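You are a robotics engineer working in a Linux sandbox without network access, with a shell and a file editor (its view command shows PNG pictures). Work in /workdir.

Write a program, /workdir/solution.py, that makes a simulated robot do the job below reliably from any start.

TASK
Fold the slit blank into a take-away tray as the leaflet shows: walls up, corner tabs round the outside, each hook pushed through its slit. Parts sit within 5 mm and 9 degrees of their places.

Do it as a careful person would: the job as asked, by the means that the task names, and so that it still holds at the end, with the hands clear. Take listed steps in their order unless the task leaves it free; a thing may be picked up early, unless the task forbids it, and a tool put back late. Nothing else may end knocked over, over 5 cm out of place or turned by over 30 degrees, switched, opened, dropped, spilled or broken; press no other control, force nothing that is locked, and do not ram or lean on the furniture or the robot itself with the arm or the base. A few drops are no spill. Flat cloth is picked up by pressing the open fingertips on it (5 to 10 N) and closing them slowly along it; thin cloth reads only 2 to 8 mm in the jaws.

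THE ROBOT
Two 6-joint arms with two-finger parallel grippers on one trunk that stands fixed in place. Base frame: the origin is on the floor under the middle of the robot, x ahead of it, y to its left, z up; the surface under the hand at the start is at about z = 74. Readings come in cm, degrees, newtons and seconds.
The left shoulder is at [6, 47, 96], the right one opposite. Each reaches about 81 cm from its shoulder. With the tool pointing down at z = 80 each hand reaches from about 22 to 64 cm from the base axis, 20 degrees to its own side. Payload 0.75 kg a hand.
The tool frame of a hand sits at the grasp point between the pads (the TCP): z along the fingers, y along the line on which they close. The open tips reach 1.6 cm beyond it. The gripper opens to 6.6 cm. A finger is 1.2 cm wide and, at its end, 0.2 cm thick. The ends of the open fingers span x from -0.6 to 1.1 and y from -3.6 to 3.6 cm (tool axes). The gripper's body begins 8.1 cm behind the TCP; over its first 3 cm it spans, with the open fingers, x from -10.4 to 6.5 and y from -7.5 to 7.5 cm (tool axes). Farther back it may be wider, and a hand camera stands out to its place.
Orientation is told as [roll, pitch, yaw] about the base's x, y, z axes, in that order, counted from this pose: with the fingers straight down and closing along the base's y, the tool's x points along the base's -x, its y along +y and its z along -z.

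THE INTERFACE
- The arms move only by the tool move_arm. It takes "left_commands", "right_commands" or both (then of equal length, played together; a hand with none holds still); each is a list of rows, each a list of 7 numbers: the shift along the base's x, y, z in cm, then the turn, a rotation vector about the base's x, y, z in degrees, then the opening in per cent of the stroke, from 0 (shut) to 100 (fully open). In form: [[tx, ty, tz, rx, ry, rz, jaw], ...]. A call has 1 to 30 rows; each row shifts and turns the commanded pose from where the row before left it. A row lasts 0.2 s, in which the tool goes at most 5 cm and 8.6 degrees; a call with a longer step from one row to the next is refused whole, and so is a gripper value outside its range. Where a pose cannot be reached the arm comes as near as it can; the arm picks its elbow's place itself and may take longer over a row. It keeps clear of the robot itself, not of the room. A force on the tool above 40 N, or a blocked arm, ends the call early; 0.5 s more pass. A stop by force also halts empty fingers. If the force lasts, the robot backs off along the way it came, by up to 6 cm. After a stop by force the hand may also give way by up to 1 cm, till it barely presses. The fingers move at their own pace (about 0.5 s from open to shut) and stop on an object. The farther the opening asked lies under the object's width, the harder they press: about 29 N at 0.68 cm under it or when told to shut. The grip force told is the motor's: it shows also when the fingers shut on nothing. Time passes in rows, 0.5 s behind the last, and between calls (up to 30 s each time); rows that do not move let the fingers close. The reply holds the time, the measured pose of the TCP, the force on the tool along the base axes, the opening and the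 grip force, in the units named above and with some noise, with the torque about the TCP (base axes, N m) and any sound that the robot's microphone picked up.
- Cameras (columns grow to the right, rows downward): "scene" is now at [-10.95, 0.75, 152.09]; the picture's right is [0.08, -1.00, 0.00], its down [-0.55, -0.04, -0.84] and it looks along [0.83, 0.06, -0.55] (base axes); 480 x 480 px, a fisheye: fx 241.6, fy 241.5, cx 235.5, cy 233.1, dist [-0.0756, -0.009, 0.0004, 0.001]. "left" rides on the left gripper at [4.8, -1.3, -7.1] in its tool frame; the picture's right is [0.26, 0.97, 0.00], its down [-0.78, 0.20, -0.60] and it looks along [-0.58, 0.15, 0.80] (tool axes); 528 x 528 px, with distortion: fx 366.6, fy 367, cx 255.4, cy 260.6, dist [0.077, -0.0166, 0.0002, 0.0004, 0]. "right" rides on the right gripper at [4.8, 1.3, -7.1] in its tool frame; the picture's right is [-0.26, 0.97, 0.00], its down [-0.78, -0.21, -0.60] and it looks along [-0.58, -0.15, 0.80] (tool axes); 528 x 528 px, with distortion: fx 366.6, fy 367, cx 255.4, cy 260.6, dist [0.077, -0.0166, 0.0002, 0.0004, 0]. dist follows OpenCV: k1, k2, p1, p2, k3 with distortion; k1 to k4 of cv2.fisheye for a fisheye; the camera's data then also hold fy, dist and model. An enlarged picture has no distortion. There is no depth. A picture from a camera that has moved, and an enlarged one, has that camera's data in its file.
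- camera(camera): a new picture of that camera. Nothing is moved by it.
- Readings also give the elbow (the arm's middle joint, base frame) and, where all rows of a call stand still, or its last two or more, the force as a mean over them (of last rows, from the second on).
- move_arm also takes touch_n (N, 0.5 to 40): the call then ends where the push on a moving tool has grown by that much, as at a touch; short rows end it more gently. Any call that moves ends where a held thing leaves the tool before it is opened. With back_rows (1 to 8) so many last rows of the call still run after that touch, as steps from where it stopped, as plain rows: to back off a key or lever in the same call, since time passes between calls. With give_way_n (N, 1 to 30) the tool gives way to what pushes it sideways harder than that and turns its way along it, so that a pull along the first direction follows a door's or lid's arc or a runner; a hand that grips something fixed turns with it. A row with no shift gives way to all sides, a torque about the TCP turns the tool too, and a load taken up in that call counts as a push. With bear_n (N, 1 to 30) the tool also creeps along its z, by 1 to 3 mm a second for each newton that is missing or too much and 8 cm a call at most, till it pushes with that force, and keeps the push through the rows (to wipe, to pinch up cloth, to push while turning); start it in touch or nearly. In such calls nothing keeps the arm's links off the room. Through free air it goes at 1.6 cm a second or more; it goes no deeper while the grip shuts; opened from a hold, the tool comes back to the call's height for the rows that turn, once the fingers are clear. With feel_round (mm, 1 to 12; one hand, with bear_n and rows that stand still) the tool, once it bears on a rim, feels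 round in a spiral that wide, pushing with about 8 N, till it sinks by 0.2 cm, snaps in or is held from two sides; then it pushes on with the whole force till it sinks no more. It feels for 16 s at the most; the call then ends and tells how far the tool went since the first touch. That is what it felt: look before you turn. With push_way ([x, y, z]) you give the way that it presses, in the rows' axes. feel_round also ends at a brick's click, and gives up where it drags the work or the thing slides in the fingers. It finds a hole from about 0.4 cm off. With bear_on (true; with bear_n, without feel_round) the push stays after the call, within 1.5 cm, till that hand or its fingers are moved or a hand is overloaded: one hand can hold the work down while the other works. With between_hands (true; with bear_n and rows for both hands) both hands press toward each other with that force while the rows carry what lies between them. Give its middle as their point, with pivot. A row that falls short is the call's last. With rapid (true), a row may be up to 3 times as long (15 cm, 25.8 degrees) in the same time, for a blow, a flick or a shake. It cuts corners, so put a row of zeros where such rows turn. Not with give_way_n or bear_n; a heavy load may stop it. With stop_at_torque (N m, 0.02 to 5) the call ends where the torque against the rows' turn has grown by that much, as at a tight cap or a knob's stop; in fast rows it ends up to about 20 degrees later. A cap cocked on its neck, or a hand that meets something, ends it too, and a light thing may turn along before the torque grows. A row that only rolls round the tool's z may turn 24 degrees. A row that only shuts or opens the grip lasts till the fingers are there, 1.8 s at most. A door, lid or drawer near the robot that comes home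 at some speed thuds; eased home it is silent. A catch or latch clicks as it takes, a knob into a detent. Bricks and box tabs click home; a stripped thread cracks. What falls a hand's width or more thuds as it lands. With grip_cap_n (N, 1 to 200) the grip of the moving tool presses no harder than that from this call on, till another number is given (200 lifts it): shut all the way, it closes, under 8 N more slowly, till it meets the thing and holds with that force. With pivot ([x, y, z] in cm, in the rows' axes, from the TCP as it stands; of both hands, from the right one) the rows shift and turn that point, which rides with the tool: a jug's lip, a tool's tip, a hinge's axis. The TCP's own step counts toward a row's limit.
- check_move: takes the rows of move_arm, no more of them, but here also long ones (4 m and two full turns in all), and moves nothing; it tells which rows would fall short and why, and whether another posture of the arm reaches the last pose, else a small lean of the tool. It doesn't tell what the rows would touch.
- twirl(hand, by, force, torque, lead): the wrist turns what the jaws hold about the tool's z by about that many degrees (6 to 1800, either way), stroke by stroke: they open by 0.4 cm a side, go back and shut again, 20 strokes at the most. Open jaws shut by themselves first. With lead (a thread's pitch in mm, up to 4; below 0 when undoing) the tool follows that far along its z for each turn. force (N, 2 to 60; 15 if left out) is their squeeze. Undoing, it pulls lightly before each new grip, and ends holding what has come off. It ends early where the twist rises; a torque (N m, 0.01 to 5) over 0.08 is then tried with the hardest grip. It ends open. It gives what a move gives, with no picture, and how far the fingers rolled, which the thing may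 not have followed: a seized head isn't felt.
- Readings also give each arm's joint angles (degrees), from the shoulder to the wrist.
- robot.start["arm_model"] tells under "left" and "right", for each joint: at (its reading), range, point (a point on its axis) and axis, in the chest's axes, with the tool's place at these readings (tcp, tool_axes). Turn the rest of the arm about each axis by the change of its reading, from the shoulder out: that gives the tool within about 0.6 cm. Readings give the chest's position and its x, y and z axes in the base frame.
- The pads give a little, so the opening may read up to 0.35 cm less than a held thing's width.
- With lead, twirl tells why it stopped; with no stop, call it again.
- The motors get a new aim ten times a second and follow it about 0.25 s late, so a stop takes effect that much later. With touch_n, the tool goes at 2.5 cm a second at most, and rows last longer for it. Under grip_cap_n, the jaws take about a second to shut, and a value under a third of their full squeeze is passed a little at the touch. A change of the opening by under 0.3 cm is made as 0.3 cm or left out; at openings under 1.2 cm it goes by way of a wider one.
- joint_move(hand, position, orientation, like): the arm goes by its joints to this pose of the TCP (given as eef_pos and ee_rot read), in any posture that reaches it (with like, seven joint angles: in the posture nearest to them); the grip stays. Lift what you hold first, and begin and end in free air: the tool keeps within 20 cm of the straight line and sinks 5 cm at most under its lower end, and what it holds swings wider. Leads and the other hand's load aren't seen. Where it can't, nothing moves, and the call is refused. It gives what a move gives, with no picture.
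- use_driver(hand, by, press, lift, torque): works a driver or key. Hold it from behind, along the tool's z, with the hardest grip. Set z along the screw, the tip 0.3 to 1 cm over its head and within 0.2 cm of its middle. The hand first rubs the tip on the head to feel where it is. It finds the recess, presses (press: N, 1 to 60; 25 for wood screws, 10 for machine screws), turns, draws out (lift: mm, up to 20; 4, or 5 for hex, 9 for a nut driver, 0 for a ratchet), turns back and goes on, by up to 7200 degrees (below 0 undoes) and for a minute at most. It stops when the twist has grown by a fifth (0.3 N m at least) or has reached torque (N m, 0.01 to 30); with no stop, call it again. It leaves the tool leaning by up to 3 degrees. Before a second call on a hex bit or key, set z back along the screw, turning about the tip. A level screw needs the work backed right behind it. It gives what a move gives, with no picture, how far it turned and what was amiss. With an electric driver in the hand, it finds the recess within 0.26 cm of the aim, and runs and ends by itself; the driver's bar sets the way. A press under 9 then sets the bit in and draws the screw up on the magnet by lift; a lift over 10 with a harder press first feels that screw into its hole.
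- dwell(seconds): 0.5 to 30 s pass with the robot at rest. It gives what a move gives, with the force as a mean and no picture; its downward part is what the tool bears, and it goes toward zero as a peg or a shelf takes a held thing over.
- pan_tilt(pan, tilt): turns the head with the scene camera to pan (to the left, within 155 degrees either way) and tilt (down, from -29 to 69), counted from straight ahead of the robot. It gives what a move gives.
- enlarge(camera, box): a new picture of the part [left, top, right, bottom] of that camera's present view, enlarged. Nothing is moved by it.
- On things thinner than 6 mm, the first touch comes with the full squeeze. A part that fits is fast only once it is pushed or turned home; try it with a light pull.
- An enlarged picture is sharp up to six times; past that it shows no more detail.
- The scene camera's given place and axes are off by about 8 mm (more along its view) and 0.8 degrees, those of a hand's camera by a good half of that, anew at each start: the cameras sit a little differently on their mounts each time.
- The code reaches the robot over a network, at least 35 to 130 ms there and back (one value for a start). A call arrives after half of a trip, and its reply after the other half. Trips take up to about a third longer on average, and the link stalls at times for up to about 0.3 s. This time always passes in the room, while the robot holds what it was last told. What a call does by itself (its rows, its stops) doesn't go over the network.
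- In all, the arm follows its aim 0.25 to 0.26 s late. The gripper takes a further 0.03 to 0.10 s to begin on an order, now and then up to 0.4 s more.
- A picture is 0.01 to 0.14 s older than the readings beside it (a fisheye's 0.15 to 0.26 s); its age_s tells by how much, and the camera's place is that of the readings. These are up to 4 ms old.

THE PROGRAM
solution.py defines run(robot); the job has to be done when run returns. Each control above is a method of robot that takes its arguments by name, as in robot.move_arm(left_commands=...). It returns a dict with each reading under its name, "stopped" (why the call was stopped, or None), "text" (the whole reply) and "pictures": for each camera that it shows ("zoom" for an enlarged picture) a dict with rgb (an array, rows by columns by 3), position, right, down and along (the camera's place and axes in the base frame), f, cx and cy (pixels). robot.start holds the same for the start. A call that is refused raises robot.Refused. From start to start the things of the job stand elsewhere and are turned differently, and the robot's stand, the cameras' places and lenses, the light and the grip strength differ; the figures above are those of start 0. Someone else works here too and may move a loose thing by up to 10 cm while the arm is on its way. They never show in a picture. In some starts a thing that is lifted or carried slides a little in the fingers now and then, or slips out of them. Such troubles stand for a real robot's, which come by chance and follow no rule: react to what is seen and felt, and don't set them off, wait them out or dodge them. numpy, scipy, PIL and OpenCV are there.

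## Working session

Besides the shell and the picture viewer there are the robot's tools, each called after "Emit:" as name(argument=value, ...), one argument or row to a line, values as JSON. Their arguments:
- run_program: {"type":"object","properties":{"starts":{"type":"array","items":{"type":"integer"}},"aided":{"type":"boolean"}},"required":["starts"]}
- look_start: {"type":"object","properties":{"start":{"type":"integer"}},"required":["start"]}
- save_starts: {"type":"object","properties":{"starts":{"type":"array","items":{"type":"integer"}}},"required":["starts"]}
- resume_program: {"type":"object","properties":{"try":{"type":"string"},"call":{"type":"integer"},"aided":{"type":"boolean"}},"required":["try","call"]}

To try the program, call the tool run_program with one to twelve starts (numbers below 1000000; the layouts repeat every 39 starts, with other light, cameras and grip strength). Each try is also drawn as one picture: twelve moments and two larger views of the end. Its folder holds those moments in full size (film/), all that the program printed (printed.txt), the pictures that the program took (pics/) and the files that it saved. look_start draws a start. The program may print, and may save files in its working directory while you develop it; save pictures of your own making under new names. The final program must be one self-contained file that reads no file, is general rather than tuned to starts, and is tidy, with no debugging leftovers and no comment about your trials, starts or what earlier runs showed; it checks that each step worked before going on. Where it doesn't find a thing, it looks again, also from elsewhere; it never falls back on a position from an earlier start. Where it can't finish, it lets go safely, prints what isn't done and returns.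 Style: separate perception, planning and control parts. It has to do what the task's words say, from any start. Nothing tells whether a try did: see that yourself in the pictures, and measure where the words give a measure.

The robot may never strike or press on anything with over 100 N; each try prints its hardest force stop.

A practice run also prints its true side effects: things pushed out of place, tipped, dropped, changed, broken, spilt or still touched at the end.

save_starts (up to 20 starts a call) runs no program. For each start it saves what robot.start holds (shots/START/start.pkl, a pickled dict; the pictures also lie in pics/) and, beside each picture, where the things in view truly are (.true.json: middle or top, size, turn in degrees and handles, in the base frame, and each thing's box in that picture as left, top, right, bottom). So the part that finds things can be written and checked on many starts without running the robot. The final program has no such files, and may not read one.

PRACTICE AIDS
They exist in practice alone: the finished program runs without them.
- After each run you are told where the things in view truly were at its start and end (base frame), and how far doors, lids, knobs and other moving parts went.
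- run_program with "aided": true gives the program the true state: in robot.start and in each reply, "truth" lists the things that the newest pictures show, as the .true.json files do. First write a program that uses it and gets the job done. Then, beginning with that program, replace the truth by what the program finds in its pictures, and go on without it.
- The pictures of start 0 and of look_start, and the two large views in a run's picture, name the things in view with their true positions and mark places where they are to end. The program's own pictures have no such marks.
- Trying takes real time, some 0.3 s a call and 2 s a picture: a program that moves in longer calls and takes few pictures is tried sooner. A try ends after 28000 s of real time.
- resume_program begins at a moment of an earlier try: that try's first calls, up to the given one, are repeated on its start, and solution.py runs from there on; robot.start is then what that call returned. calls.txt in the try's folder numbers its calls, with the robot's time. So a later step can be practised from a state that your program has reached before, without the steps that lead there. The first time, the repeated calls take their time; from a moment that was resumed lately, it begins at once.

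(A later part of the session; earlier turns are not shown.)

```bash
cd /workdir && ls && wc -l src/*.py && cat src/a_geom.py src/b_blank.py
```

```text
build.sh
dev.py
exp_common.py
layouts.pkl
layouts.png
lib.py
m0.png
mont.py
old
p.sh
pics
runs
shots
solution.py
src
start0
t1.py
top.py
v.sh
  209 src/a_geom.py
   73 src/b_blank.py
  107 src/c_cam.py
  358 src/d_fit.py
  116 src/e_room.py
  200 src/g_ctrl.py
 1063 total
import numpy as np
import cv2
from scipy.ndimage import map_coordinates
from scipy.spatial.transform import Rotation

HANDS = ("left", "right")
UP = np.array([0.0, 0.0, 1.0])
TABLE = 74.0


# ---------------------------------------------------------------- geometry

def vec(*values):
    return np.array(values, float)


def unit(v):
    return np.asarray(v, float) / np.linalg.norm(v)


def turn(axis, degrees):
    return cv2.Rodrigues(unit(axis) * np.radians(degrees))[0]


def from_rotvec(degrees):
    return cv2.Rodrigues(np.radians(np.asarray(degrees, float)))[0]


def to_rotvec(R):
    return Rotation.from_matrix(R).as_rotvec(degrees=True)


def pose(R=None, p=(0, 0, 0)):
    T = np.eye(4)
    if R is not None:
        T[:3, :3] = R
    T[:3, 3] = p
    return T


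def inverse(T):
    return pose(T[:3, :3].T, -T[:3, :3].T @ T[:3, 3])


def apply(T, points):
    """Points moved by a pose, or by each of a stack of poses."""
    shift = T[:3, 3] if T.ndim == 2 else T[:, None, :3, 3]
    return np.asarray(points, float) @ np.swapaxes(T[..., :3, :3], -1, -2) + shift


def about(point, axis, degrees):
    """The turn about a line, as a pose."""
    R = turn(axis, degrees)
    return pose(R, point - R @ point)


def difference(A, B):
    """Shift (cm) and turn (degrees) that take pose B to pose A."""
    return np.r_[A[:3, 3] - B[:3, 3], to_rotvec(A[:3, :3] @ B[:3, :3].T)]


def nudged(T, step):
    return pose(from_rotvec(step[3:]) @ T[:3, :3], T[:3, 3] + step[:3])


def between(A, B, share):
    return nudged(A, difference(B, A) * share)


def raised(T, height):
    return pose(None, height * UP) @ T


def sin(degrees):
    return np.sin(np.radians(degrees))


def cos(degrees):
    return np.cos(np.radians(degrees))


def arctan(y, x):
    return np.degrees(np.arctan2(y, x))


def arccos(x):
    return np.degrees(np.arccos(np.clip(x, -1, 1)))


def ramp(first, last, step):
    """Values from first to last, at most a step apart."""
    return np.linspace(first, last, int(np.ceil(abs(last - first) / step - 1e-9)) + 1)


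def on_table(places):
    """Poses for rows of x, y and heading."""
    x, y, heading = np.moveaxis(np.asarray(places, float), -1, 0)
    T = np.zeros(x.shape + (4, 4))
    T[..., 0, 0] = T[..., 1, 1] = cos(heading)
    T[..., 1, 0], T[..., 0, 1] = sin(heading), -sin(heading)
    T[..., 0, 3], T[..., 1, 3], T[..., 2, 3] = x, y, TABLE
    T[..., 2, 2] = T[..., 3, 3] = 1
    return T


def wrap(degrees, period=360.0):
    return (degrees + period / 2) % period - period / 2


# ---------------------------------------------------------------- the robot's build

TOOL_DOWN = np.diag([-1.0, 1.0, -1.0])
STROKE = 6.6
TIP = vec(0.42, 0.0, 1.55)          # middle of the shut fingertips, tool frame
TIP_HALF_WIDTH, TIP_THICKNESS = 0.5, 0.16
PAD_SLOPE, BACK_SLOPE = 0.094, 0.433    # how a finger's inner and outer face recede above its tip
EDGE_SLOPE = {1: 0.2, -1: 0.35}         # how it widens toward the camera and away from it
PLATE_FRONT, PLATE_BOTTOM, PLATE_TOP = 18.0, 78.0, 83.3     # the plate that carries the arms


def other(hand):
    return HANDS[hand == "left"]


def finger_section(opening, side, height):
    """The four corners of one finger at this height above its tip (tool frame)."""
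    return np.array([TIP + vec(k * (TIP_HALF_WIDTH + EDGE_SLOPE[k] * height), side * (opening / 2 + y), -height)
                     for k in (1, -1) for y in (PAD_SLOPE * min(height, 3), TIP_THICKNESS + BACK_SLOPE * height)])


def hand_balls(hand, opening):
    """Balls (x, y, z and radius, tool frame) that cover a hand above its fingertips."""
    balls = [(0, 0, -10.5, 2.7), (0, 0, -15, 3), (0, 0, -20, 3.1), (-5, 0, -11.8, 2),
             (5.4, 1.45 if hand == "right" else -1.45, -8, 1.3)]
    for k in (1, -1):
        balls += [(-8.9, 0.9 * k, -11.2, 2.3), (0, 3.4 * k, -8.8, 1.8), (0.6, 6.3 * k, -8.4, 1.35),
                  (-0.6, 6.3 * k, -8.4, 1.35), (0.2, k * (opening / 2 + 0.6), -1.5, 1.0),
                  (0.9, k * (opening / 2 + 1.6), -5, 1.3), (-1.2, k * (opening / 2 + 1.6), -5, 1.3)]
    return np.array(balls, float)


def read_pose(reply, hand):
    R = Rotation.from_euler("xyz", reply[hand + "_ee_rot"], degrees=True).as_matrix()
    return pose(R @ TOOL_DOWN, reply[hand + "_eef_pos"])


class Kinematics:
    """One arm: waist, shoulder, elbow and a three-joint wrist."""
    UPPER, OFFSET, FOREARM, HAND = 30.0, 6.0, 30.0, 20.0
    FLANGE = np.array([[0.0, 0, 1], [0, 1, 0], [-1, 0, 0]])

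    def __init__(self, start, hand):
        model = start["arm_model"][hand]
        self.shoulder = vec(*model["point"][1]) + vec(0, 0, round(start["chest position"][2], 1))
        self.sense = np.sign(model["axis"][0][2])
        self.limits = np.delete(np.array(model["range"]), 2, axis=0)

    def chain(self, q):
        """Tool pose, and a point and the axis of each joint."""
        x, y = vec(1, 0, 0), vec(0, 1, 0)
        waist = turn(UP, self.sense * q[0])
        upper = waist @ turn(y, q[1])
        elbow = self.shoulder + upper @ vec(self.OFFSET, 0, self.UPPER)
        fore = upper @ turn(y, q[2] - 90)
        wrist = elbow + fore[:, 0] * self.FOREARM
        rolled = fore @ turn(x, self.sense * q[3])
        hand = rolled @ turn(y, q[4])
        R = hand @ turn(x, self.sense * q[5]) @ self.FLANGE
        points = np.array([self.shoulder, self.shoulder, elbow, wrist, wrist, wrist])
        axes = np.array([self.sense * UP, waist[:, 1], waist[:, 1], self.sense * fore[:, 0],
                         rolled[:, 1], self.sense * hand[:, 0]])
        return pose(R, wrist + R[:, 2] * self.HAND), points, axes

    def forward(self, q):
        return self.chain(q)[0]

    def jacobian(self, q):
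        """Shift (cm) and turn (degrees) of the tool for a degree of each joint."""
        T, points, axes = self.chain(q)
        return np.vstack([np.radians(np.cross(axes, T[:3, 3] - points)).T, axes.T])

    def solve_many(self, T):
        """For a stack of tool poses: joint angles with the elbow up, and the wrist's distance from the shoulder."""
        w = T[..., :3, 3] - T[..., :3, 2] * self.HAND - self.shoulder
        upper, reach = np.hypot(self.UPPER, self.OFFSET), np.linalg.norm(w, axis=-1)
        lean = arctan(self.OFFSET, self.UPPER)
        elbow = arccos((reach**2 - upper**2 - self.FOREARM**2) / (2 * upper * self.FOREARM)) + lean
        rise = arccos((reach**2 + upper**2 - self.FOREARM**2) / (2 * upper * reach))
        heading = arctan(w[..., 1], w[..., 0])
        shoulder = arctan(np.hypot(w[..., 0], w[..., 1]), w[..., 2]) - rise - lean
        dip = shoulder + elbow - 90
        ahead = np.stack([cos(heading) * cos(dip), sin(heading) * cos(dip), -sin(dip)], axis=-1)
        aside = np.stack([-sin(heading), cos(heading), 0 * dip], axis=-1)
        W = np.stack([ahead, aside, np.cross(ahead, aside)], axis=-2) @ T[..., :3, :3] @ self.FLANGE.T
        roll, spin = arctan(W[..., 1, 0], -W[..., 2, 0]), arctan(W[..., 0, 1], W[..., 0, 2])
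        s = self.sense
        return np.stack([s * heading, shoulder, elbow, s * roll, arccos(W[..., 0, 0]), s * spin], axis=-1), reach

    def solve(self, T, near=None):
        """Joint angles for one tool pose, or None beyond the arm's length."""
        joints, reach = self.solve_many(T)
        if reach >= np.hypot(self.UPPER, self.OFFSET) + self.FOREARM:
            return None
        if near is None:
            return joints
        options = [joints, joints * vec(1, 1, 1, 1, -1, 1) + vec(0, 0, 0, 180, 0, 180)]
        for q in options:
            q[[3, 5]] = near[[3, 5]] + wrap(q[[3, 5]] - near[[3, 5]])
        return min(options, key=lambda q: np.abs(q - near).sum())


# ---------------------------------------------------------------- the blank
# Its own frame: x along the long side, y along the short side, z up from the table.

CARD = 0.16
END_CREASE, SIDE_CREASE, TAB_CREASE, HOOK_CREASE = 15.05, 10.9, 15.31, 18.51
WALL, HOOK_LENGTH, HOOK_MIDDLE = 3.79, 1.1, 12.9
SLIT = (16.05, 18.09, 7.33, 8.02)
CORNERS = ((1, 1), (1, -1), (-1, 1), (-1, -1))


class Panel:
    """A flat piece of the blank, hinged to its parent; rings keep the card on their left."""

    def __init__(self, parent, crease, outward, rings, cut):
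        self.parent, self.outward = parent, vec(*outward, 0)
        self.crease = vec(*crease, CARD / 2)
        self.axis = np.cross(self.outward, UP)
        self.rings = [np.array(ring, float) for ring in rings]
        self.cut = [(np.array(a, float), np.array(b, float)) for line in cut for a, b in zip(line, line[1:])]
        self.root = (self.rings[0][-1], self.rings[0][0])
        self.rims = [np.array([(*(a + share * (b - a)), CARD / 2) for a, b in zip(ring, np.roll(ring, -1, axis=0))
                               for share in ramp(0, 1, 2.0 / np.linalg.norm(b - a))[:-1]]) for ring in self.rings]


def build_panels():
    def mirrored(line, sx, sy):
        line = [(sx * x, sy * y) for x, y in line]
        return line if sx * sy > 0 else line[::-1]

    e, s, t, h = END_CREASE, SIDE_CREASE, TAB_CREASE, HOOK_CREASE
    end_top, side_top = e + WALL, s + WALL
    end = [(e, -10.8), (end_top - 0.38, -10.8), (end_top, -10.42),
           (end_top, 10.42), (end_top - 0.38, 10.8), (e, 10.8)]
    x0, x1, y0, y1 = SLIT
    slit = [(x0, y0), (x0, y1), (x1, y1), (x1, y0), (x0, y0)]
    slits = [slit, mirrored(slit, 1, -1)]
    notch = [(1.27 * np.cos(a), side_top - 1.27 * np.sin(a)) for a in np.linspace(0, np.pi, 7)]
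    rim = [(t, side_top)] + notch + [(-t, side_top)]
    tab_low = [(t, 11.18), (17.77, 11.42), (h, 12.06)]
    tab_high = [(h, 13.7), (17.77, 14.46), (t, 14.58)]
    hook = [(h, 12.06), (h + HOOK_LENGTH, 12.49), (h + HOOK_LENGTH, 13.3), (h, 13.7)]

    panels = {"base": Panel(None, (0, 0), (1, 0), [[(e, -s), (e, s), (-e, s), (-e, -s)]], [])}
    for k in (1, -1):
        lines = [mirrored(line, k, 1) for line in [end] + slits]
        panels["end", k] = Panel("base", (k * e, 0), (k, 0), lines, lines)
    for k in (1, -1):
        panels["side", k] = Panel("base", (0, k * s), (0, k), [mirrored([(e, s)] + rim + [(-e, s)], 1, k)],
                                  [mirrored(rim, 1, k)])
    for sx, sy in CORNERS:
        panels["tab", sx, sy] = Panel(("side", sy), (sx * t, sy * HOOK_MIDDLE), (sx, 0),
                                      [mirrored(tab_low + tab_high, sx, sy)],
                                      [mirrored(tab_low, sx, sy), mirrored(tab_high, sx, sy)])
    for sx, sy in CORNERS:
        line = mirrored(hook, sx, sy)
        panels["hook", sx, sy] = Panel(("tab", sx, sy), (sx * h, sy * HOOK_MIDDLE), (sx, 0), [line], [line])
    return panels


PANELS = build_panels()
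FLAPS = [name for name in PANELS if name != "base"]
ENDS, SIDES = FLAPS[:2], FLAPS[2:4]


def fold(angles):
    """Where each panel has got to from the flat, for these crease angles (in the order of FLAPS)."""
    frames = {"base": np.eye(4)}
    for name, angle in zip(FLAPS, angles):
        panel = PANELS[name]
        frames[name] = frames[panel.parent] @ about(panel.crease, panel.axis, angle)
    return frames
```

```bash
cd /workdir && cat src/c_cam.py src/d_fit.py
```

```text
# ---------------------------------------------------------------- perception: pictures

class Picture:
    def __init__(self, data):
        self.rgb = np.asarray(data["rgb"])
        self.size = self.rgb.shape[0]
        u, _, v = np.linalg.svd(np.column_stack([data["right"], data["down"], data["along"]]))
        self.pose = pose(u @ v, data["position"])
        self.focal = vec(data["f"], data.get("fy", data["f"]))
        self.centre = vec(data["cx"], data["cy"])
        self.model, self.dist = data.get("model"), data.get("dist")
        smooth = cv2.GaussianBlur(self.rgb.astype(np.float32), (0, 0), 0.7)
        self.grey = smooth.mean(axis=2)
        self.brown = (smooth[..., 0] - smooth[..., 2]) / (smooth.sum(axis=2) + 40)

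    def pixels(self, X):
        """Pixels of points given in the camera's frame; points outside its cone land far off."""
        depth = np.maximum(X[..., 2], np.hypot(X[..., 0], X[..., 1]) / 4 + 1e-6)
        x = X[..., :2] / depth[..., None]
        r = np.hypot(x[..., 0], x[..., 1]) + 1e-9
        d = self.dist
        if self.model == "fisheye":
            a = np.arctan(r)
            x = x * (a * (1 + d[0] * a**2 + d[1] * a**4 + d[2] * a**6 + d[3] * a**8) / r)[..., None]
        elif self.model is not None:
            a, b, r2 = x[..., 0], x[..., 1], np.minimum(r, 1.5)**2
            k = 1 + d[0] * r2 + d[1] * r2**2 + d[4] * r2**3
            x = np.stack([a * k + 2 * d[2] * a * b + d[3] * (r2 + 2 * a * a),
                          b * k + d[2] * (r2 + 2 * b * b) + 2 * d[3] * a * b], axis=-1)
        return x * self.focal + self.centre

    def inside(self, uv, border=4):
        return ((uv > border) & (uv < self.size - 1 - border)).all(axis=-1)


def sample(image, uv):
    return map_coordinates(image, [uv[..., 1], uv[..., 0]], order=1, mode="nearest")


def best_step(score, offsets):
    """Sub-pixel place and height of each row's highest value."""
    k = np.clip(score.argmax(axis=1), 1, score.shape[1] - 2)
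    rows = np.arange(len(k))
    a, b, c = score[rows, k - 1], score[rows, k], score[rows, k + 1]
    shift = np.clip(0.5 * (a - c) / np.minimum(a - 2 * b + c, -1e-9), -1, 1)
    return offsets[k] + shift * (offsets[1] - offsets[0]), b


def steps_along(image, uv, normal, reach):
    """How much the image falls along each normal, at every half pixel within reach."""
    offsets = np.arange(-np.ceil(reach) - 1, np.ceil(reach) + 1.01, 0.5)
    profile = sample(image, uv[:, None] + offsets[None, :, None] * normal[:, None])
    return profile[:, :-4] - profile[:, 4:], offsets[2:-2]


def finger_outline(opening):
    """Points and tangents of both fingertips' outline as the hand's camera sees it (tool frame)."""
    points, tangents = [], []
    for side in (1, -1):
        y = opening / 2 - 0.025
        outer = vec(TIP[0] + TIP_HALF_WIDTH, side * (y + TIP_THICKNESS), TIP[2])
        near = vec(TIP[0] + TIP_HALF_WIDTH, side * y, TIP[2])
        far = vec(TIP[0] - TIP_HALF_WIDTH, side * y, TIP[2])
        for a, b, shares in ((outer + 2.5 * vec(0.2, side * 0.433, -1), outer, np.linspace(0.04, 0.96, 16)),
                             (near, far, np.linspace(0.12, 0.88, 10)),
                             (far, far + 3 * vec(-0.35, side * 0.094, -1), np.linspace(0.04, 0.96, 16))):
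            points.append(a + shares[:, None] * (b - a))
            tangents.append(np.tile(unit(b - a) * side, (len(shares), 1)))
    return np.vstack(points), np.vstack(tangents)


def find_camera_mount(picture, mount, opening):
    """The hand camera's true place on the tool, from the outline of its open fingers; None if unseen."""
    points, tangents = finger_outline(opening)

    def seen(step, at=points):
        return picture.pixels(apply(inverse(nudged(mount, step)), at))

    def normals(step):
        along = seen(step, points + 0.01 * tangents) - seen(step)
        return np.c_[-along[:, 1], along[:, 0]] / np.linalg.norm(along, axis=1)[:, None]

    dark = np.minimum(cv2.GaussianBlur(picture.grey, (0, 0), 2), 90)
    normal = normals(np.zeros(6))

    def contrast(step):
        uv = seen(step)
        return (sample(dark, uv + 4 * normal) - sample(dark, uv - 4 * normal)).mean()

    R = mount[:3, :3]
    across = np.arange(-1.6, 1.61, 0.12)
    step = max((np.r_[R @ vec(x, y, z), 0, 0, 0] for z in np.arange(-1.5, 1.51, 0.5) for x in across for y in across),
               key=contrast)
    prior = np.diag(1 / vec(0.5, 0.5, 0.5, 0.3, 0.3, 0.3)**2) * 0.25
    for reach in (12, 8, 5, 3, 3):
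        uv, normal = seen(step), normals(step)
        offset, height = best_step(*steps_along(-picture.grey, uv, normal, reach))
        J = np.column_stack([((seen(step + 0.01 * e) - uv) * normal).sum(axis=1) / 0.01 for e in np.eye(6)])
        change = np.zeros(6)
        for _ in range(5):
            weight = (height > 10) / (1 + ((offset - J @ change) / (reach / 5))**2)
            change = np.linalg.solve((J.T * weight) @ J + prior, (J.T * weight) @ offset - prior @ step)
        step = step + change
    matched = ((height > 10) & (np.abs(offset) < 1)).reshape(2, -1).mean(axis=1)
    return nudged(mount, step) if matched.min() > 0.7 else None


# ---------------------------------------------------------------- perception: the blank's pose and folds

class Outline:
    """Points on the blank's cut edges and creases."""

    def __init__(self):
        points, normals, owner, crease = [], [], [], []
        for index, panel in enumerate(PANELS.values()):
            for edge in panel.cut + ([panel.root] if panel.parent else []):
                a, b = edge
                length = np.linalg.norm(b - a)
                count = int(max(3, length / (0.16 if length < 3.5 else 0.4)))
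                margin = min(0.25, 0.13 / length)
                for share in np.linspace(margin, 1 - margin, count):
                    points.append([*(a + share * (b - a)), CARD / 2])
                    normals.append([(b - a)[1] / length, -(b - a)[0] / length, 0])
                    owner.append(index)
                    crease.append(edge is panel.root)
        self.points, self.normals, self.owner, self.crease = map(np.array, (points, normals, owner, crease))

    @staticmethod
    def placed(frames, points, owner):
        T = np.array(list(frames.values()))[owner]
        return np.einsum("nij,nj->ni", T[:, :3, :3], points) + T[:, :3, 3]

    @staticmethod
    def turned(frames, vectors, owner):
        return np.einsum("nij,nj->ni", np.array(list(frames.values()))[owner, :3, :3], vectors)

    @staticmethod
    def first_hit(frames, eye, targets, skip):
        """For rays from the eye through the targets: at what share of the way they first meet another panel."""
        nearest = np.full(len(targets), np.inf)
        for index, (name, panel) in enumerate(PANELS.items()):
            back = inverse(frames[name])
            start = apply(back, eye)
            ray = apply(back, targets) - start
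            share = (CARD / 2 - start[2]) / np.where(np.abs(ray[:, 2]) < 1e-9, 1e-9, ray[:, 2])
            spot = start[:2] + share[:, None] * ray[:, :2]
            crossings = np.zeros(len(targets), int)
            for ring in panel.rings:
                a, b = ring[:, None], np.roll(ring, -1, axis=0)[:, None]
                spans = (a[..., 1] > spot[:, 1]) != (b[..., 1] > spot[:, 1])
                rise = np.where(spans, b[..., 1] - a[..., 1], 1)
                crossings += (spans & (spot[:, 0] < a[..., 0] + (spot[:, 1] - a[..., 1]) / rise
                                       * (b[..., 0] - a[..., 0]))).sum(axis=0)
            hit = (crossings % 2 == 1) & (share > 0) & (skip != index)
            nearest[hit] = np.minimum(nearest, share)[hit]
        return nearest


OUTLINE = Outline()


class Belief:
    """What is known of the blank (pose, crease angles) and of the errors in the robot's readings.

    One Gaussian over all of it; each picture narrows it by fitting the blank's outline.
    """
    PLACE, ANGLES = np.array([0, 1, 5]), np.arange(6, 18)
    ERRORS = {"left": np.arange(18, 24), "right": np.arange(24, 30), "scene": np.arange(30, 36)}
    JOINT_DOUBT = vec(0.6, 0.8, 0.8, 1.5, 1.5, 2.5)
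    SCENE_DOUBT = vec(0.6, 0.6, 0.8, 0.6, 0.6, 0.6)

    def __init__(self, kinematics):
        self.kinematics = kinematics
        self.mounts = {}
        self.x = np.r_[0, 0, TABLE, 0, 0, -90, np.zeros(30)]
        self.P = np.diag(np.r_[30, 30, 0.1, 0.02, 0.02, 90, np.full(12, 0.3),
                               self.JOINT_DOUBT, self.JOINT_DOUBT, self.SCENE_DOUBT]**2)

    def copy(self):
        twin = Belief(self.kinematics)
        twin.mounts, twin.x, twin.P = self.mounts, self.x.copy(), self.P.copy()
        return twin

    def blank(self, x=None):
        x = self.x if x is None else x
        return pose(from_rotvec((x[3], x[4], 0)) @ turn(UP, x[5]), x[:3])

    def place(self):
        return self.x[self.PLACE]

    def index(self, flap):
        return self.ANGLES[FLAPS.index(flap)]

    def angles(self):
        return dict(zip(FLAPS, self.x[self.ANGLES]))

    def frames(self, x=None):
        x = self.x if x is None else x
        T = self.blank(x)
        return {name: T @ frame for name, frame in fold(x[self.ANGLES]).items()}

    def tool(self, hand, joints, x=None):
        x = self.x if x is None else x
        return self.kinematics[hand].forward(joints + x[self.ERRORS[hand]])

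    def camera(self, source, picture, joints=None, x=None):
        x = self.x if x is None else x
        if source == "scene":
            return nudged(picture.pose, x[self.ERRORS["scene"]])
        return self.tool(source, joints[source], x) @ self.mounts[source]

    def loosen(self, indices, doubt):
        self.P[indices, indices] += np.square(doubt)

    def loosen_hand(self, hand, joints, share):
        """The errors of an arm's readings change as it moves."""
        back = np.linalg.pinv(self.kinematics[hand].jacobian(joints), 0.02)
        errors = self.ERRORS[hand]
        self.P[np.ix_(errors, errors)] += back @ np.diag((share * vec(0.3, 0.3, 0.3, 1, 1, 1))**2) @ back.T

    def forget(self, indices, values, doubt):
        self.x[indices] = values
        self.P[indices, :] = 0
        self.P[:, indices] = 0
        self.P[indices, indices] = np.square(doubt)

    def expect(self, flap, angle, doubt):
        self.forget([self.index(flap)], angle, doubt)

    def observe(self, J, misses, doubt):
        """Takes in measurements that exceed their forecast by the misses and change with the state by J."""
        gain = self.P @ J.T @ np.linalg.inv(J @ self.P @ J.T + doubt**2 * np.eye(len(J)))
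        self.x, self.P = self.x + gain @ misses, self.P - gain @ J @ self.P


class View:
    """A picture, sorted into card, table and what the robot or the leaflet hides."""
    PLATE = np.array([(x, y, z) for x, z in ((PLATE_FRONT, PLATE_BOTTOM), (PLATE_FRONT, PLATE_TOP), (-5, PLATE_TOP))
                      for y in (0, 4)], float)

    def __init__(self, belief, picture, source, joints, openings, leaflet=None):
        self.picture, self.source, self.joints = picture, source, joints
        self.back = inverse(belief.camera(source, picture, joints))
        self.hidden = np.zeros(picture.grey.shape, np.uint8)
        tools = {hand: belief.tool(hand, joints[hand]) for hand in HANDS}
        for hand, tool in tools.items():
            self.hide_hand(hand, tool, openings[hand])
        for y in range(-56, 56, 4):
            self.hide(self.PLATE + vec(0, y, 0))
        if leaflet is not None:
            face = apply(on_table(leaflet), leaflet_points(np.linspace(-1, 1, 9), np.linspace(0, 1, 6))).reshape(9, 6, 3)
            for i, j in np.ndindex(8, 5):
                self.hide(face[i:i + 2, j:j + 2].reshape(4, 3))
        self.hidden = cv2.dilate(self.hidden, np.ones((5, 5) if source == "scene" else (13, 13), np.uint8))
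        if source == "scene":
            grey_spots = [(x, y, PLATE_TOP) for x in (8, 12, 14, 15.5) for y in range(-30, 31, 3)]
        else:
            grey_spots = apply(tools[source], [finger_section(openings[source], side, height)[:2].mean(axis=0)
                                               for side in (1, -1) for height in np.linspace(1.2, 3, 15)])
        uv = self.pixels(grey_spots)
        uv = uv[picture.inside(uv)]
        tint = cv2.GaussianBlur(picture.brown, (0, 0), 1.0)
        tint -= np.clip(np.median(sample(tint, uv)), -0.05, 0.04) if len(uv) else 0.0
        self.card, self.table = (tint > 0.05) & (self.hidden == 0), (tint < -0.04) & (self.hidden == 0)

    def pixels(self, points):
        return self.picture.pixels(apply(self.back, points))

    def fill(self, mask, points):
        X = apply(self.back, points)
        if (X[:, 2] > np.hypot(X[:, 0], X[:, 1]) / 2).any():
            cv2.fillConvexPoly(mask, cv2.convexHull(np.rint(self.picture.pixels(X)).astype(np.int32)), 1)

    def hide(self, points):
        self.fill(self.hidden, points)

    def hide_hand(self, hand, tool, opening):
        slack = 0 if hand == self.source else 0.5
        around = np.array([(i, j, k) for i in (1, -1) for j in (1, -1) for k in (1, -1)])
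        for side in (1, -1):
            finger = np.vstack([finger_section(opening, side, height) for height in (0, 2, 4, 5.5, 6.5)])
            self.hide(apply(tool, (finger[:, None] + slack * around).reshape(-1, 3)))
        if hand != self.source:
            for ball in hand_balls(hand, opening):
                self.hide(apply(tool, ball[:3] + (ball[3] + slack) * around))


class EdgeFit:
    """A belief fitted to one view: the state, how many of its edges were found, and how many pixels gainsay it."""
    RANGES = {"end": (0, 128), "side": (0, 96), "tab": (-16, 96), "hook": (-8, 128)}

    def __init__(self, belief, view):
        self.belief, self.view, self.picture = belief, view, view.picture
        self.free = np.r_[0:18, belief.ERRORS[view.source]]
        self.x, self.P, self.count, self.share = belief.x, belief.P, 0, 0.0
        self.refine(*self.rough(belief.x.copy()))
        self.card, self.table = self.evidence()
        self.mismatch = self.gainsaying(self.silhouette(self.x, PANELS))

    def camera(self, x):
        return self.belief.camera(self.view.source, self.picture, self.view.joints, x)

    def project(self, x, points, owner):
        return self.picture.pixels(apply(inverse(self.camera(x)), OUTLINE.placed(self.belief.frames(x), points, owner)))

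    def edges(self, x, border=4):
        """The outline's points that stand against the table: place on their panels, pixels and pixel normals."""
        frames, camera = self.belief.frames(x), self.camera(x)
        eye, back = camera[:3, 3], inverse(camera)
        world = OUTLINE.placed(frames, OUTLINE.points, OUTLINE.owner)
        keep = self.picture.inside(self.picture.pixels(apply(back, world)), border)
        keep &= ~OUTLINE.crease | (np.r_[0, x[Belief.ANGLES]][OUTLINE.owner] > 15)
        world, points, owner = world[keep], OUTLINE.points[keep], OUTLINE.owner[keep]
        outward = OUTLINE.turned(frames, OUTLINE.normals[keep], owner)
        face = OUTLINE.turned(frames, np.tile(UP, (len(owner), 1)), owner)
        tangent = np.cross(face, outward)
        ray = world - eye
        ray /= np.linalg.norm(ray, axis=1)[:, None]
        across = np.cross(tangent, ray)
        length = np.linalg.norm(across, axis=1)
        across *= (np.sign((across * outward).sum(axis=1)) / (length + 1e-9))[:, None]
        rim = np.sign((across * face).sum(axis=1))
        cut_seen = (outward * ray).sum(axis=1) < 0
        points = points + np.outer(rim * np.where(cut_seen, 0.3, 0.5) * CARD, UP)
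        world = OUTLINE.placed(frames, points, owner)
        good = length > 0.3
        for offset, beyond in ((-0.08, 0.998), (0.1, np.inf), (0.2, np.inf)):
            share = OUTLINE.first_hit(frames, eye, world + offset * across, owner)
            good &= (share >= beyond) | (OUTLINE.crease[keep] & (offset < 0) & (share > 0.97))
        uv = self.picture.pixels(apply(back, world))
        along = self.picture.pixels(apply(back, world + 0.01 * tangent)) - uv
        out = self.picture.pixels(apply(back, world + 0.01 * across)) - uv
        normal = np.c_[-along[:, 1], along[:, 0]] / (np.linalg.norm(along, axis=1)[:, None] + 1e-9)
        normal *= np.sign((normal * out).sum(axis=1))[:, None]
        return points[good], owner[good], uv[good], normal[good]

    def jacobian(self, x, points, owner, uv):
        J = np.zeros((len(uv), 2, len(x)))
        for k in self.free:
            moved = x.copy()
            moved[k] += 0.01
            J[:, :, k] = (self.project(moved, points, owner) - uv) / 0.01
        return J

    def rough(self, x):
        """A search through the belief's range for the state whose outline has card inside and table outside."""
        rng = np.random.default_rng(0)
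        points, owner, uv, normal = self.edges(x, border=-30)
        if len(uv) < 10:
            return x, 4.0
        J = self.jacobian(x, points, owner, uv)
        root = np.linalg.cholesky(self.belief.P + 1e-10 * np.eye(len(x)))
        _, size, ways = np.linalg.svd((J @ root).reshape(-1, len(x)), full_matrices=False)
        size = size / np.sqrt(len(uv))
        ways = ways[:max(1, int((size > 0.7).sum()))]
        moves = (J @ root @ ways.T).astype(np.float32)
        mean, spread, width = np.zeros(len(ways)), np.eye(len(ways)) * 1.4, size[0]
        for _ in range(10):
            blur = float(np.clip(width / 3, 1.5, 10))
            smooth = cv2.GaussianBlur(self.picture.brown, (0, 0), blur)
            shown = cv2.GaussianBlur(self.view.hidden.astype(np.float32), (0, 0), blur / 2) < 0.2
            gx, gy = (np.pad(-blur * np.gradient(smooth, axis=a)[1:-1, 1:-1], 1) * shown for a in (1, 0))
            tries = mean + rng.standard_normal((900, len(ways))) @ spread.T
            at = np.rint(uv[:, :, None] + moves @ tries.T.astype(np.float32))
            at = np.clip(at, 0, self.picture.size - 1).astype(int)
            step = gx[at[:, 1], at[:, 0]] * normal[:, :1] + gy[at[:, 1], at[:, 0]] * normal[:, 1:]
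            score = np.clip(step / 0.08, -1, 1).sum(axis=0) - 0.5 * (tries**2).sum(axis=1)
            best = tries[np.argsort(-score)[:50]]
            mean = best.mean(axis=0)
            spread = np.linalg.cholesky(1.3 * np.atleast_2d(np.cov(best.T)) + 1e-8 * np.eye(len(ways)))
            width = np.sqrt(np.square(moves @ spread).sum() / len(uv))
            if width < 2.5:
                break
        return x + root @ ways.T @ mean, width

    def match(self, uv, normal, reach):
        """Offset along each normal to the nearest step from card to table, and whether there is one."""
        colour, offsets = steps_along(self.picture.brown, uv, normal, reach)
        score = colour / 0.035
        offset, _ = best_step(np.minimum(score, 3 + 0.3 * score) * np.exp(-0.5 * (offsets / reach)**2), offsets)
        height = score[np.arange(len(uv)), np.abs(offsets - offset[:, None]).argmin(axis=1)]
        spot = uv + offset[:, None] * normal
        return offset, (height > 1) & (sample(self.view.hidden, spot) == 0) & self.picture.inside(spot)

    def refine(self, x, width):
        information = np.linalg.inv(self.belief.P)
        for reach in (np.clip(3 * width, 10, 20), 8, 6, 4, 3, 3):
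            points, owner, uv, normal = self.edges(x)
            if len(uv) < 10:
                return
            shown = sample(self.view.hidden, uv) == 0
            offset, found = self.match(uv, normal, reach)
            J = np.einsum("nik,ni->nk", self.jacobian(x, points, owner, uv), normal)
            change = np.zeros(len(x))
            for _ in range(6):
                weight = (found & shown) / 2.0**2 / (1 + ((offset - J @ change) / (reach / 3))**2)
                H = (J.T * weight) @ J + information
                change = np.linalg.solve(H, (J.T * weight) @ offset - information @ (x - self.belief.x))
            x = x + change
        P = np.linalg.inv(H)
        self.x, self.P = x, (P + P.T) / 2
        self.count = int((found & shown & (np.abs(offset - J @ change) < 2)).sum())
        self.share = self.count / max(1, shown.sum())

    def evidence(self):
        """Sure card and sure table where the blank could be, at half size."""
        near = np.zeros_like(self.view.hidden)
        blank = inverse(self.view.back) @ inverse(self.camera(self.x)) @ self.belief.blank(self.x)
        block = np.array([(i, j, k) for i in (0, 5.2) for j in (0, 5.3) for k in (0, 4)])
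        for i, j in np.ndindex(8, 6):
            self.view.fill(near, apply(blank, block + vec(5.2 * (i - 4), 5.3 * (j - 3), 0)))
        return [cv2.erode(kind * near, np.ones((5, 5), np.uint8))[::2, ::2] for kind in (self.view.card, self.view.table)]

    def silhouette(self, x, names):
        mask = np.zeros_like(self.card)
        frames, back = self.belief.frames(x), inverse(self.camera(x))
        for name in names:
            T = back @ frames[name]
            rims = [self.picture.pixels(apply(T, rim + np.linspace(-0.5, 0.5, 5)[:, None, None] * CARD * UP))
                    for rim in PANELS[name].rims]
            for layer in zip(*rims):
                cv2.fillPoly(mask, [np.rint(4 * rim).astype(np.int32) for rim in layer], 1, shift=3)
        return mask

    def gainsaying(self, mask):
        return cv2.countNonZero(mask & self.table) + cv2.countNonZero(self.card & ~mask)

    def wrong_flap(self):
        """The flap that at another angle would explain the picture much better, and that angle; else None."""
        best, found = 0.8 * self.mismatch - 25, None
        for flap in FLAPS:
            family = [flap]
            for name in FLAPS:
                if PANELS[name].parent in family:
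                    family.append(name)
            rest = self.silhouette(self.x, [name for name in PANELS if name not in family]) if best > 0 else None
            x = self.x.copy()
            for angle in ramp(*self.RANGES[flap[0]], 4) if best > 0 else ():
                x[self.belief.index(flap)] = angle
                mismatch = self.gainsaying(rest | self.silhouette(x, family))
                mismatch += 0.2 * abs(angle - self.x[self.belief.index(flap)])
                if mismatch < best:
                    best, found = mismatch, (flap, angle)
        return found

    def good(self):
        return self.count >= 20 and self.share > 0.55 and self.mismatch < 150 + 2 * self.count


def fit_blank(belief, view):
    """The best fit to a view; flaps that it gainsays are sought through their whole range."""
    best = EdgeFit(belief, view)
    for _ in range(4):
        wrong = best.wrong_flap()
        if wrong is None:
            break
        trial = best.belief.copy()
        trial.expect(*wrong, 5)
        fit = EdgeFit(trial, view)
        if fit.mismatch >= best.mismatch:
            break
        best = fit
    return best
```

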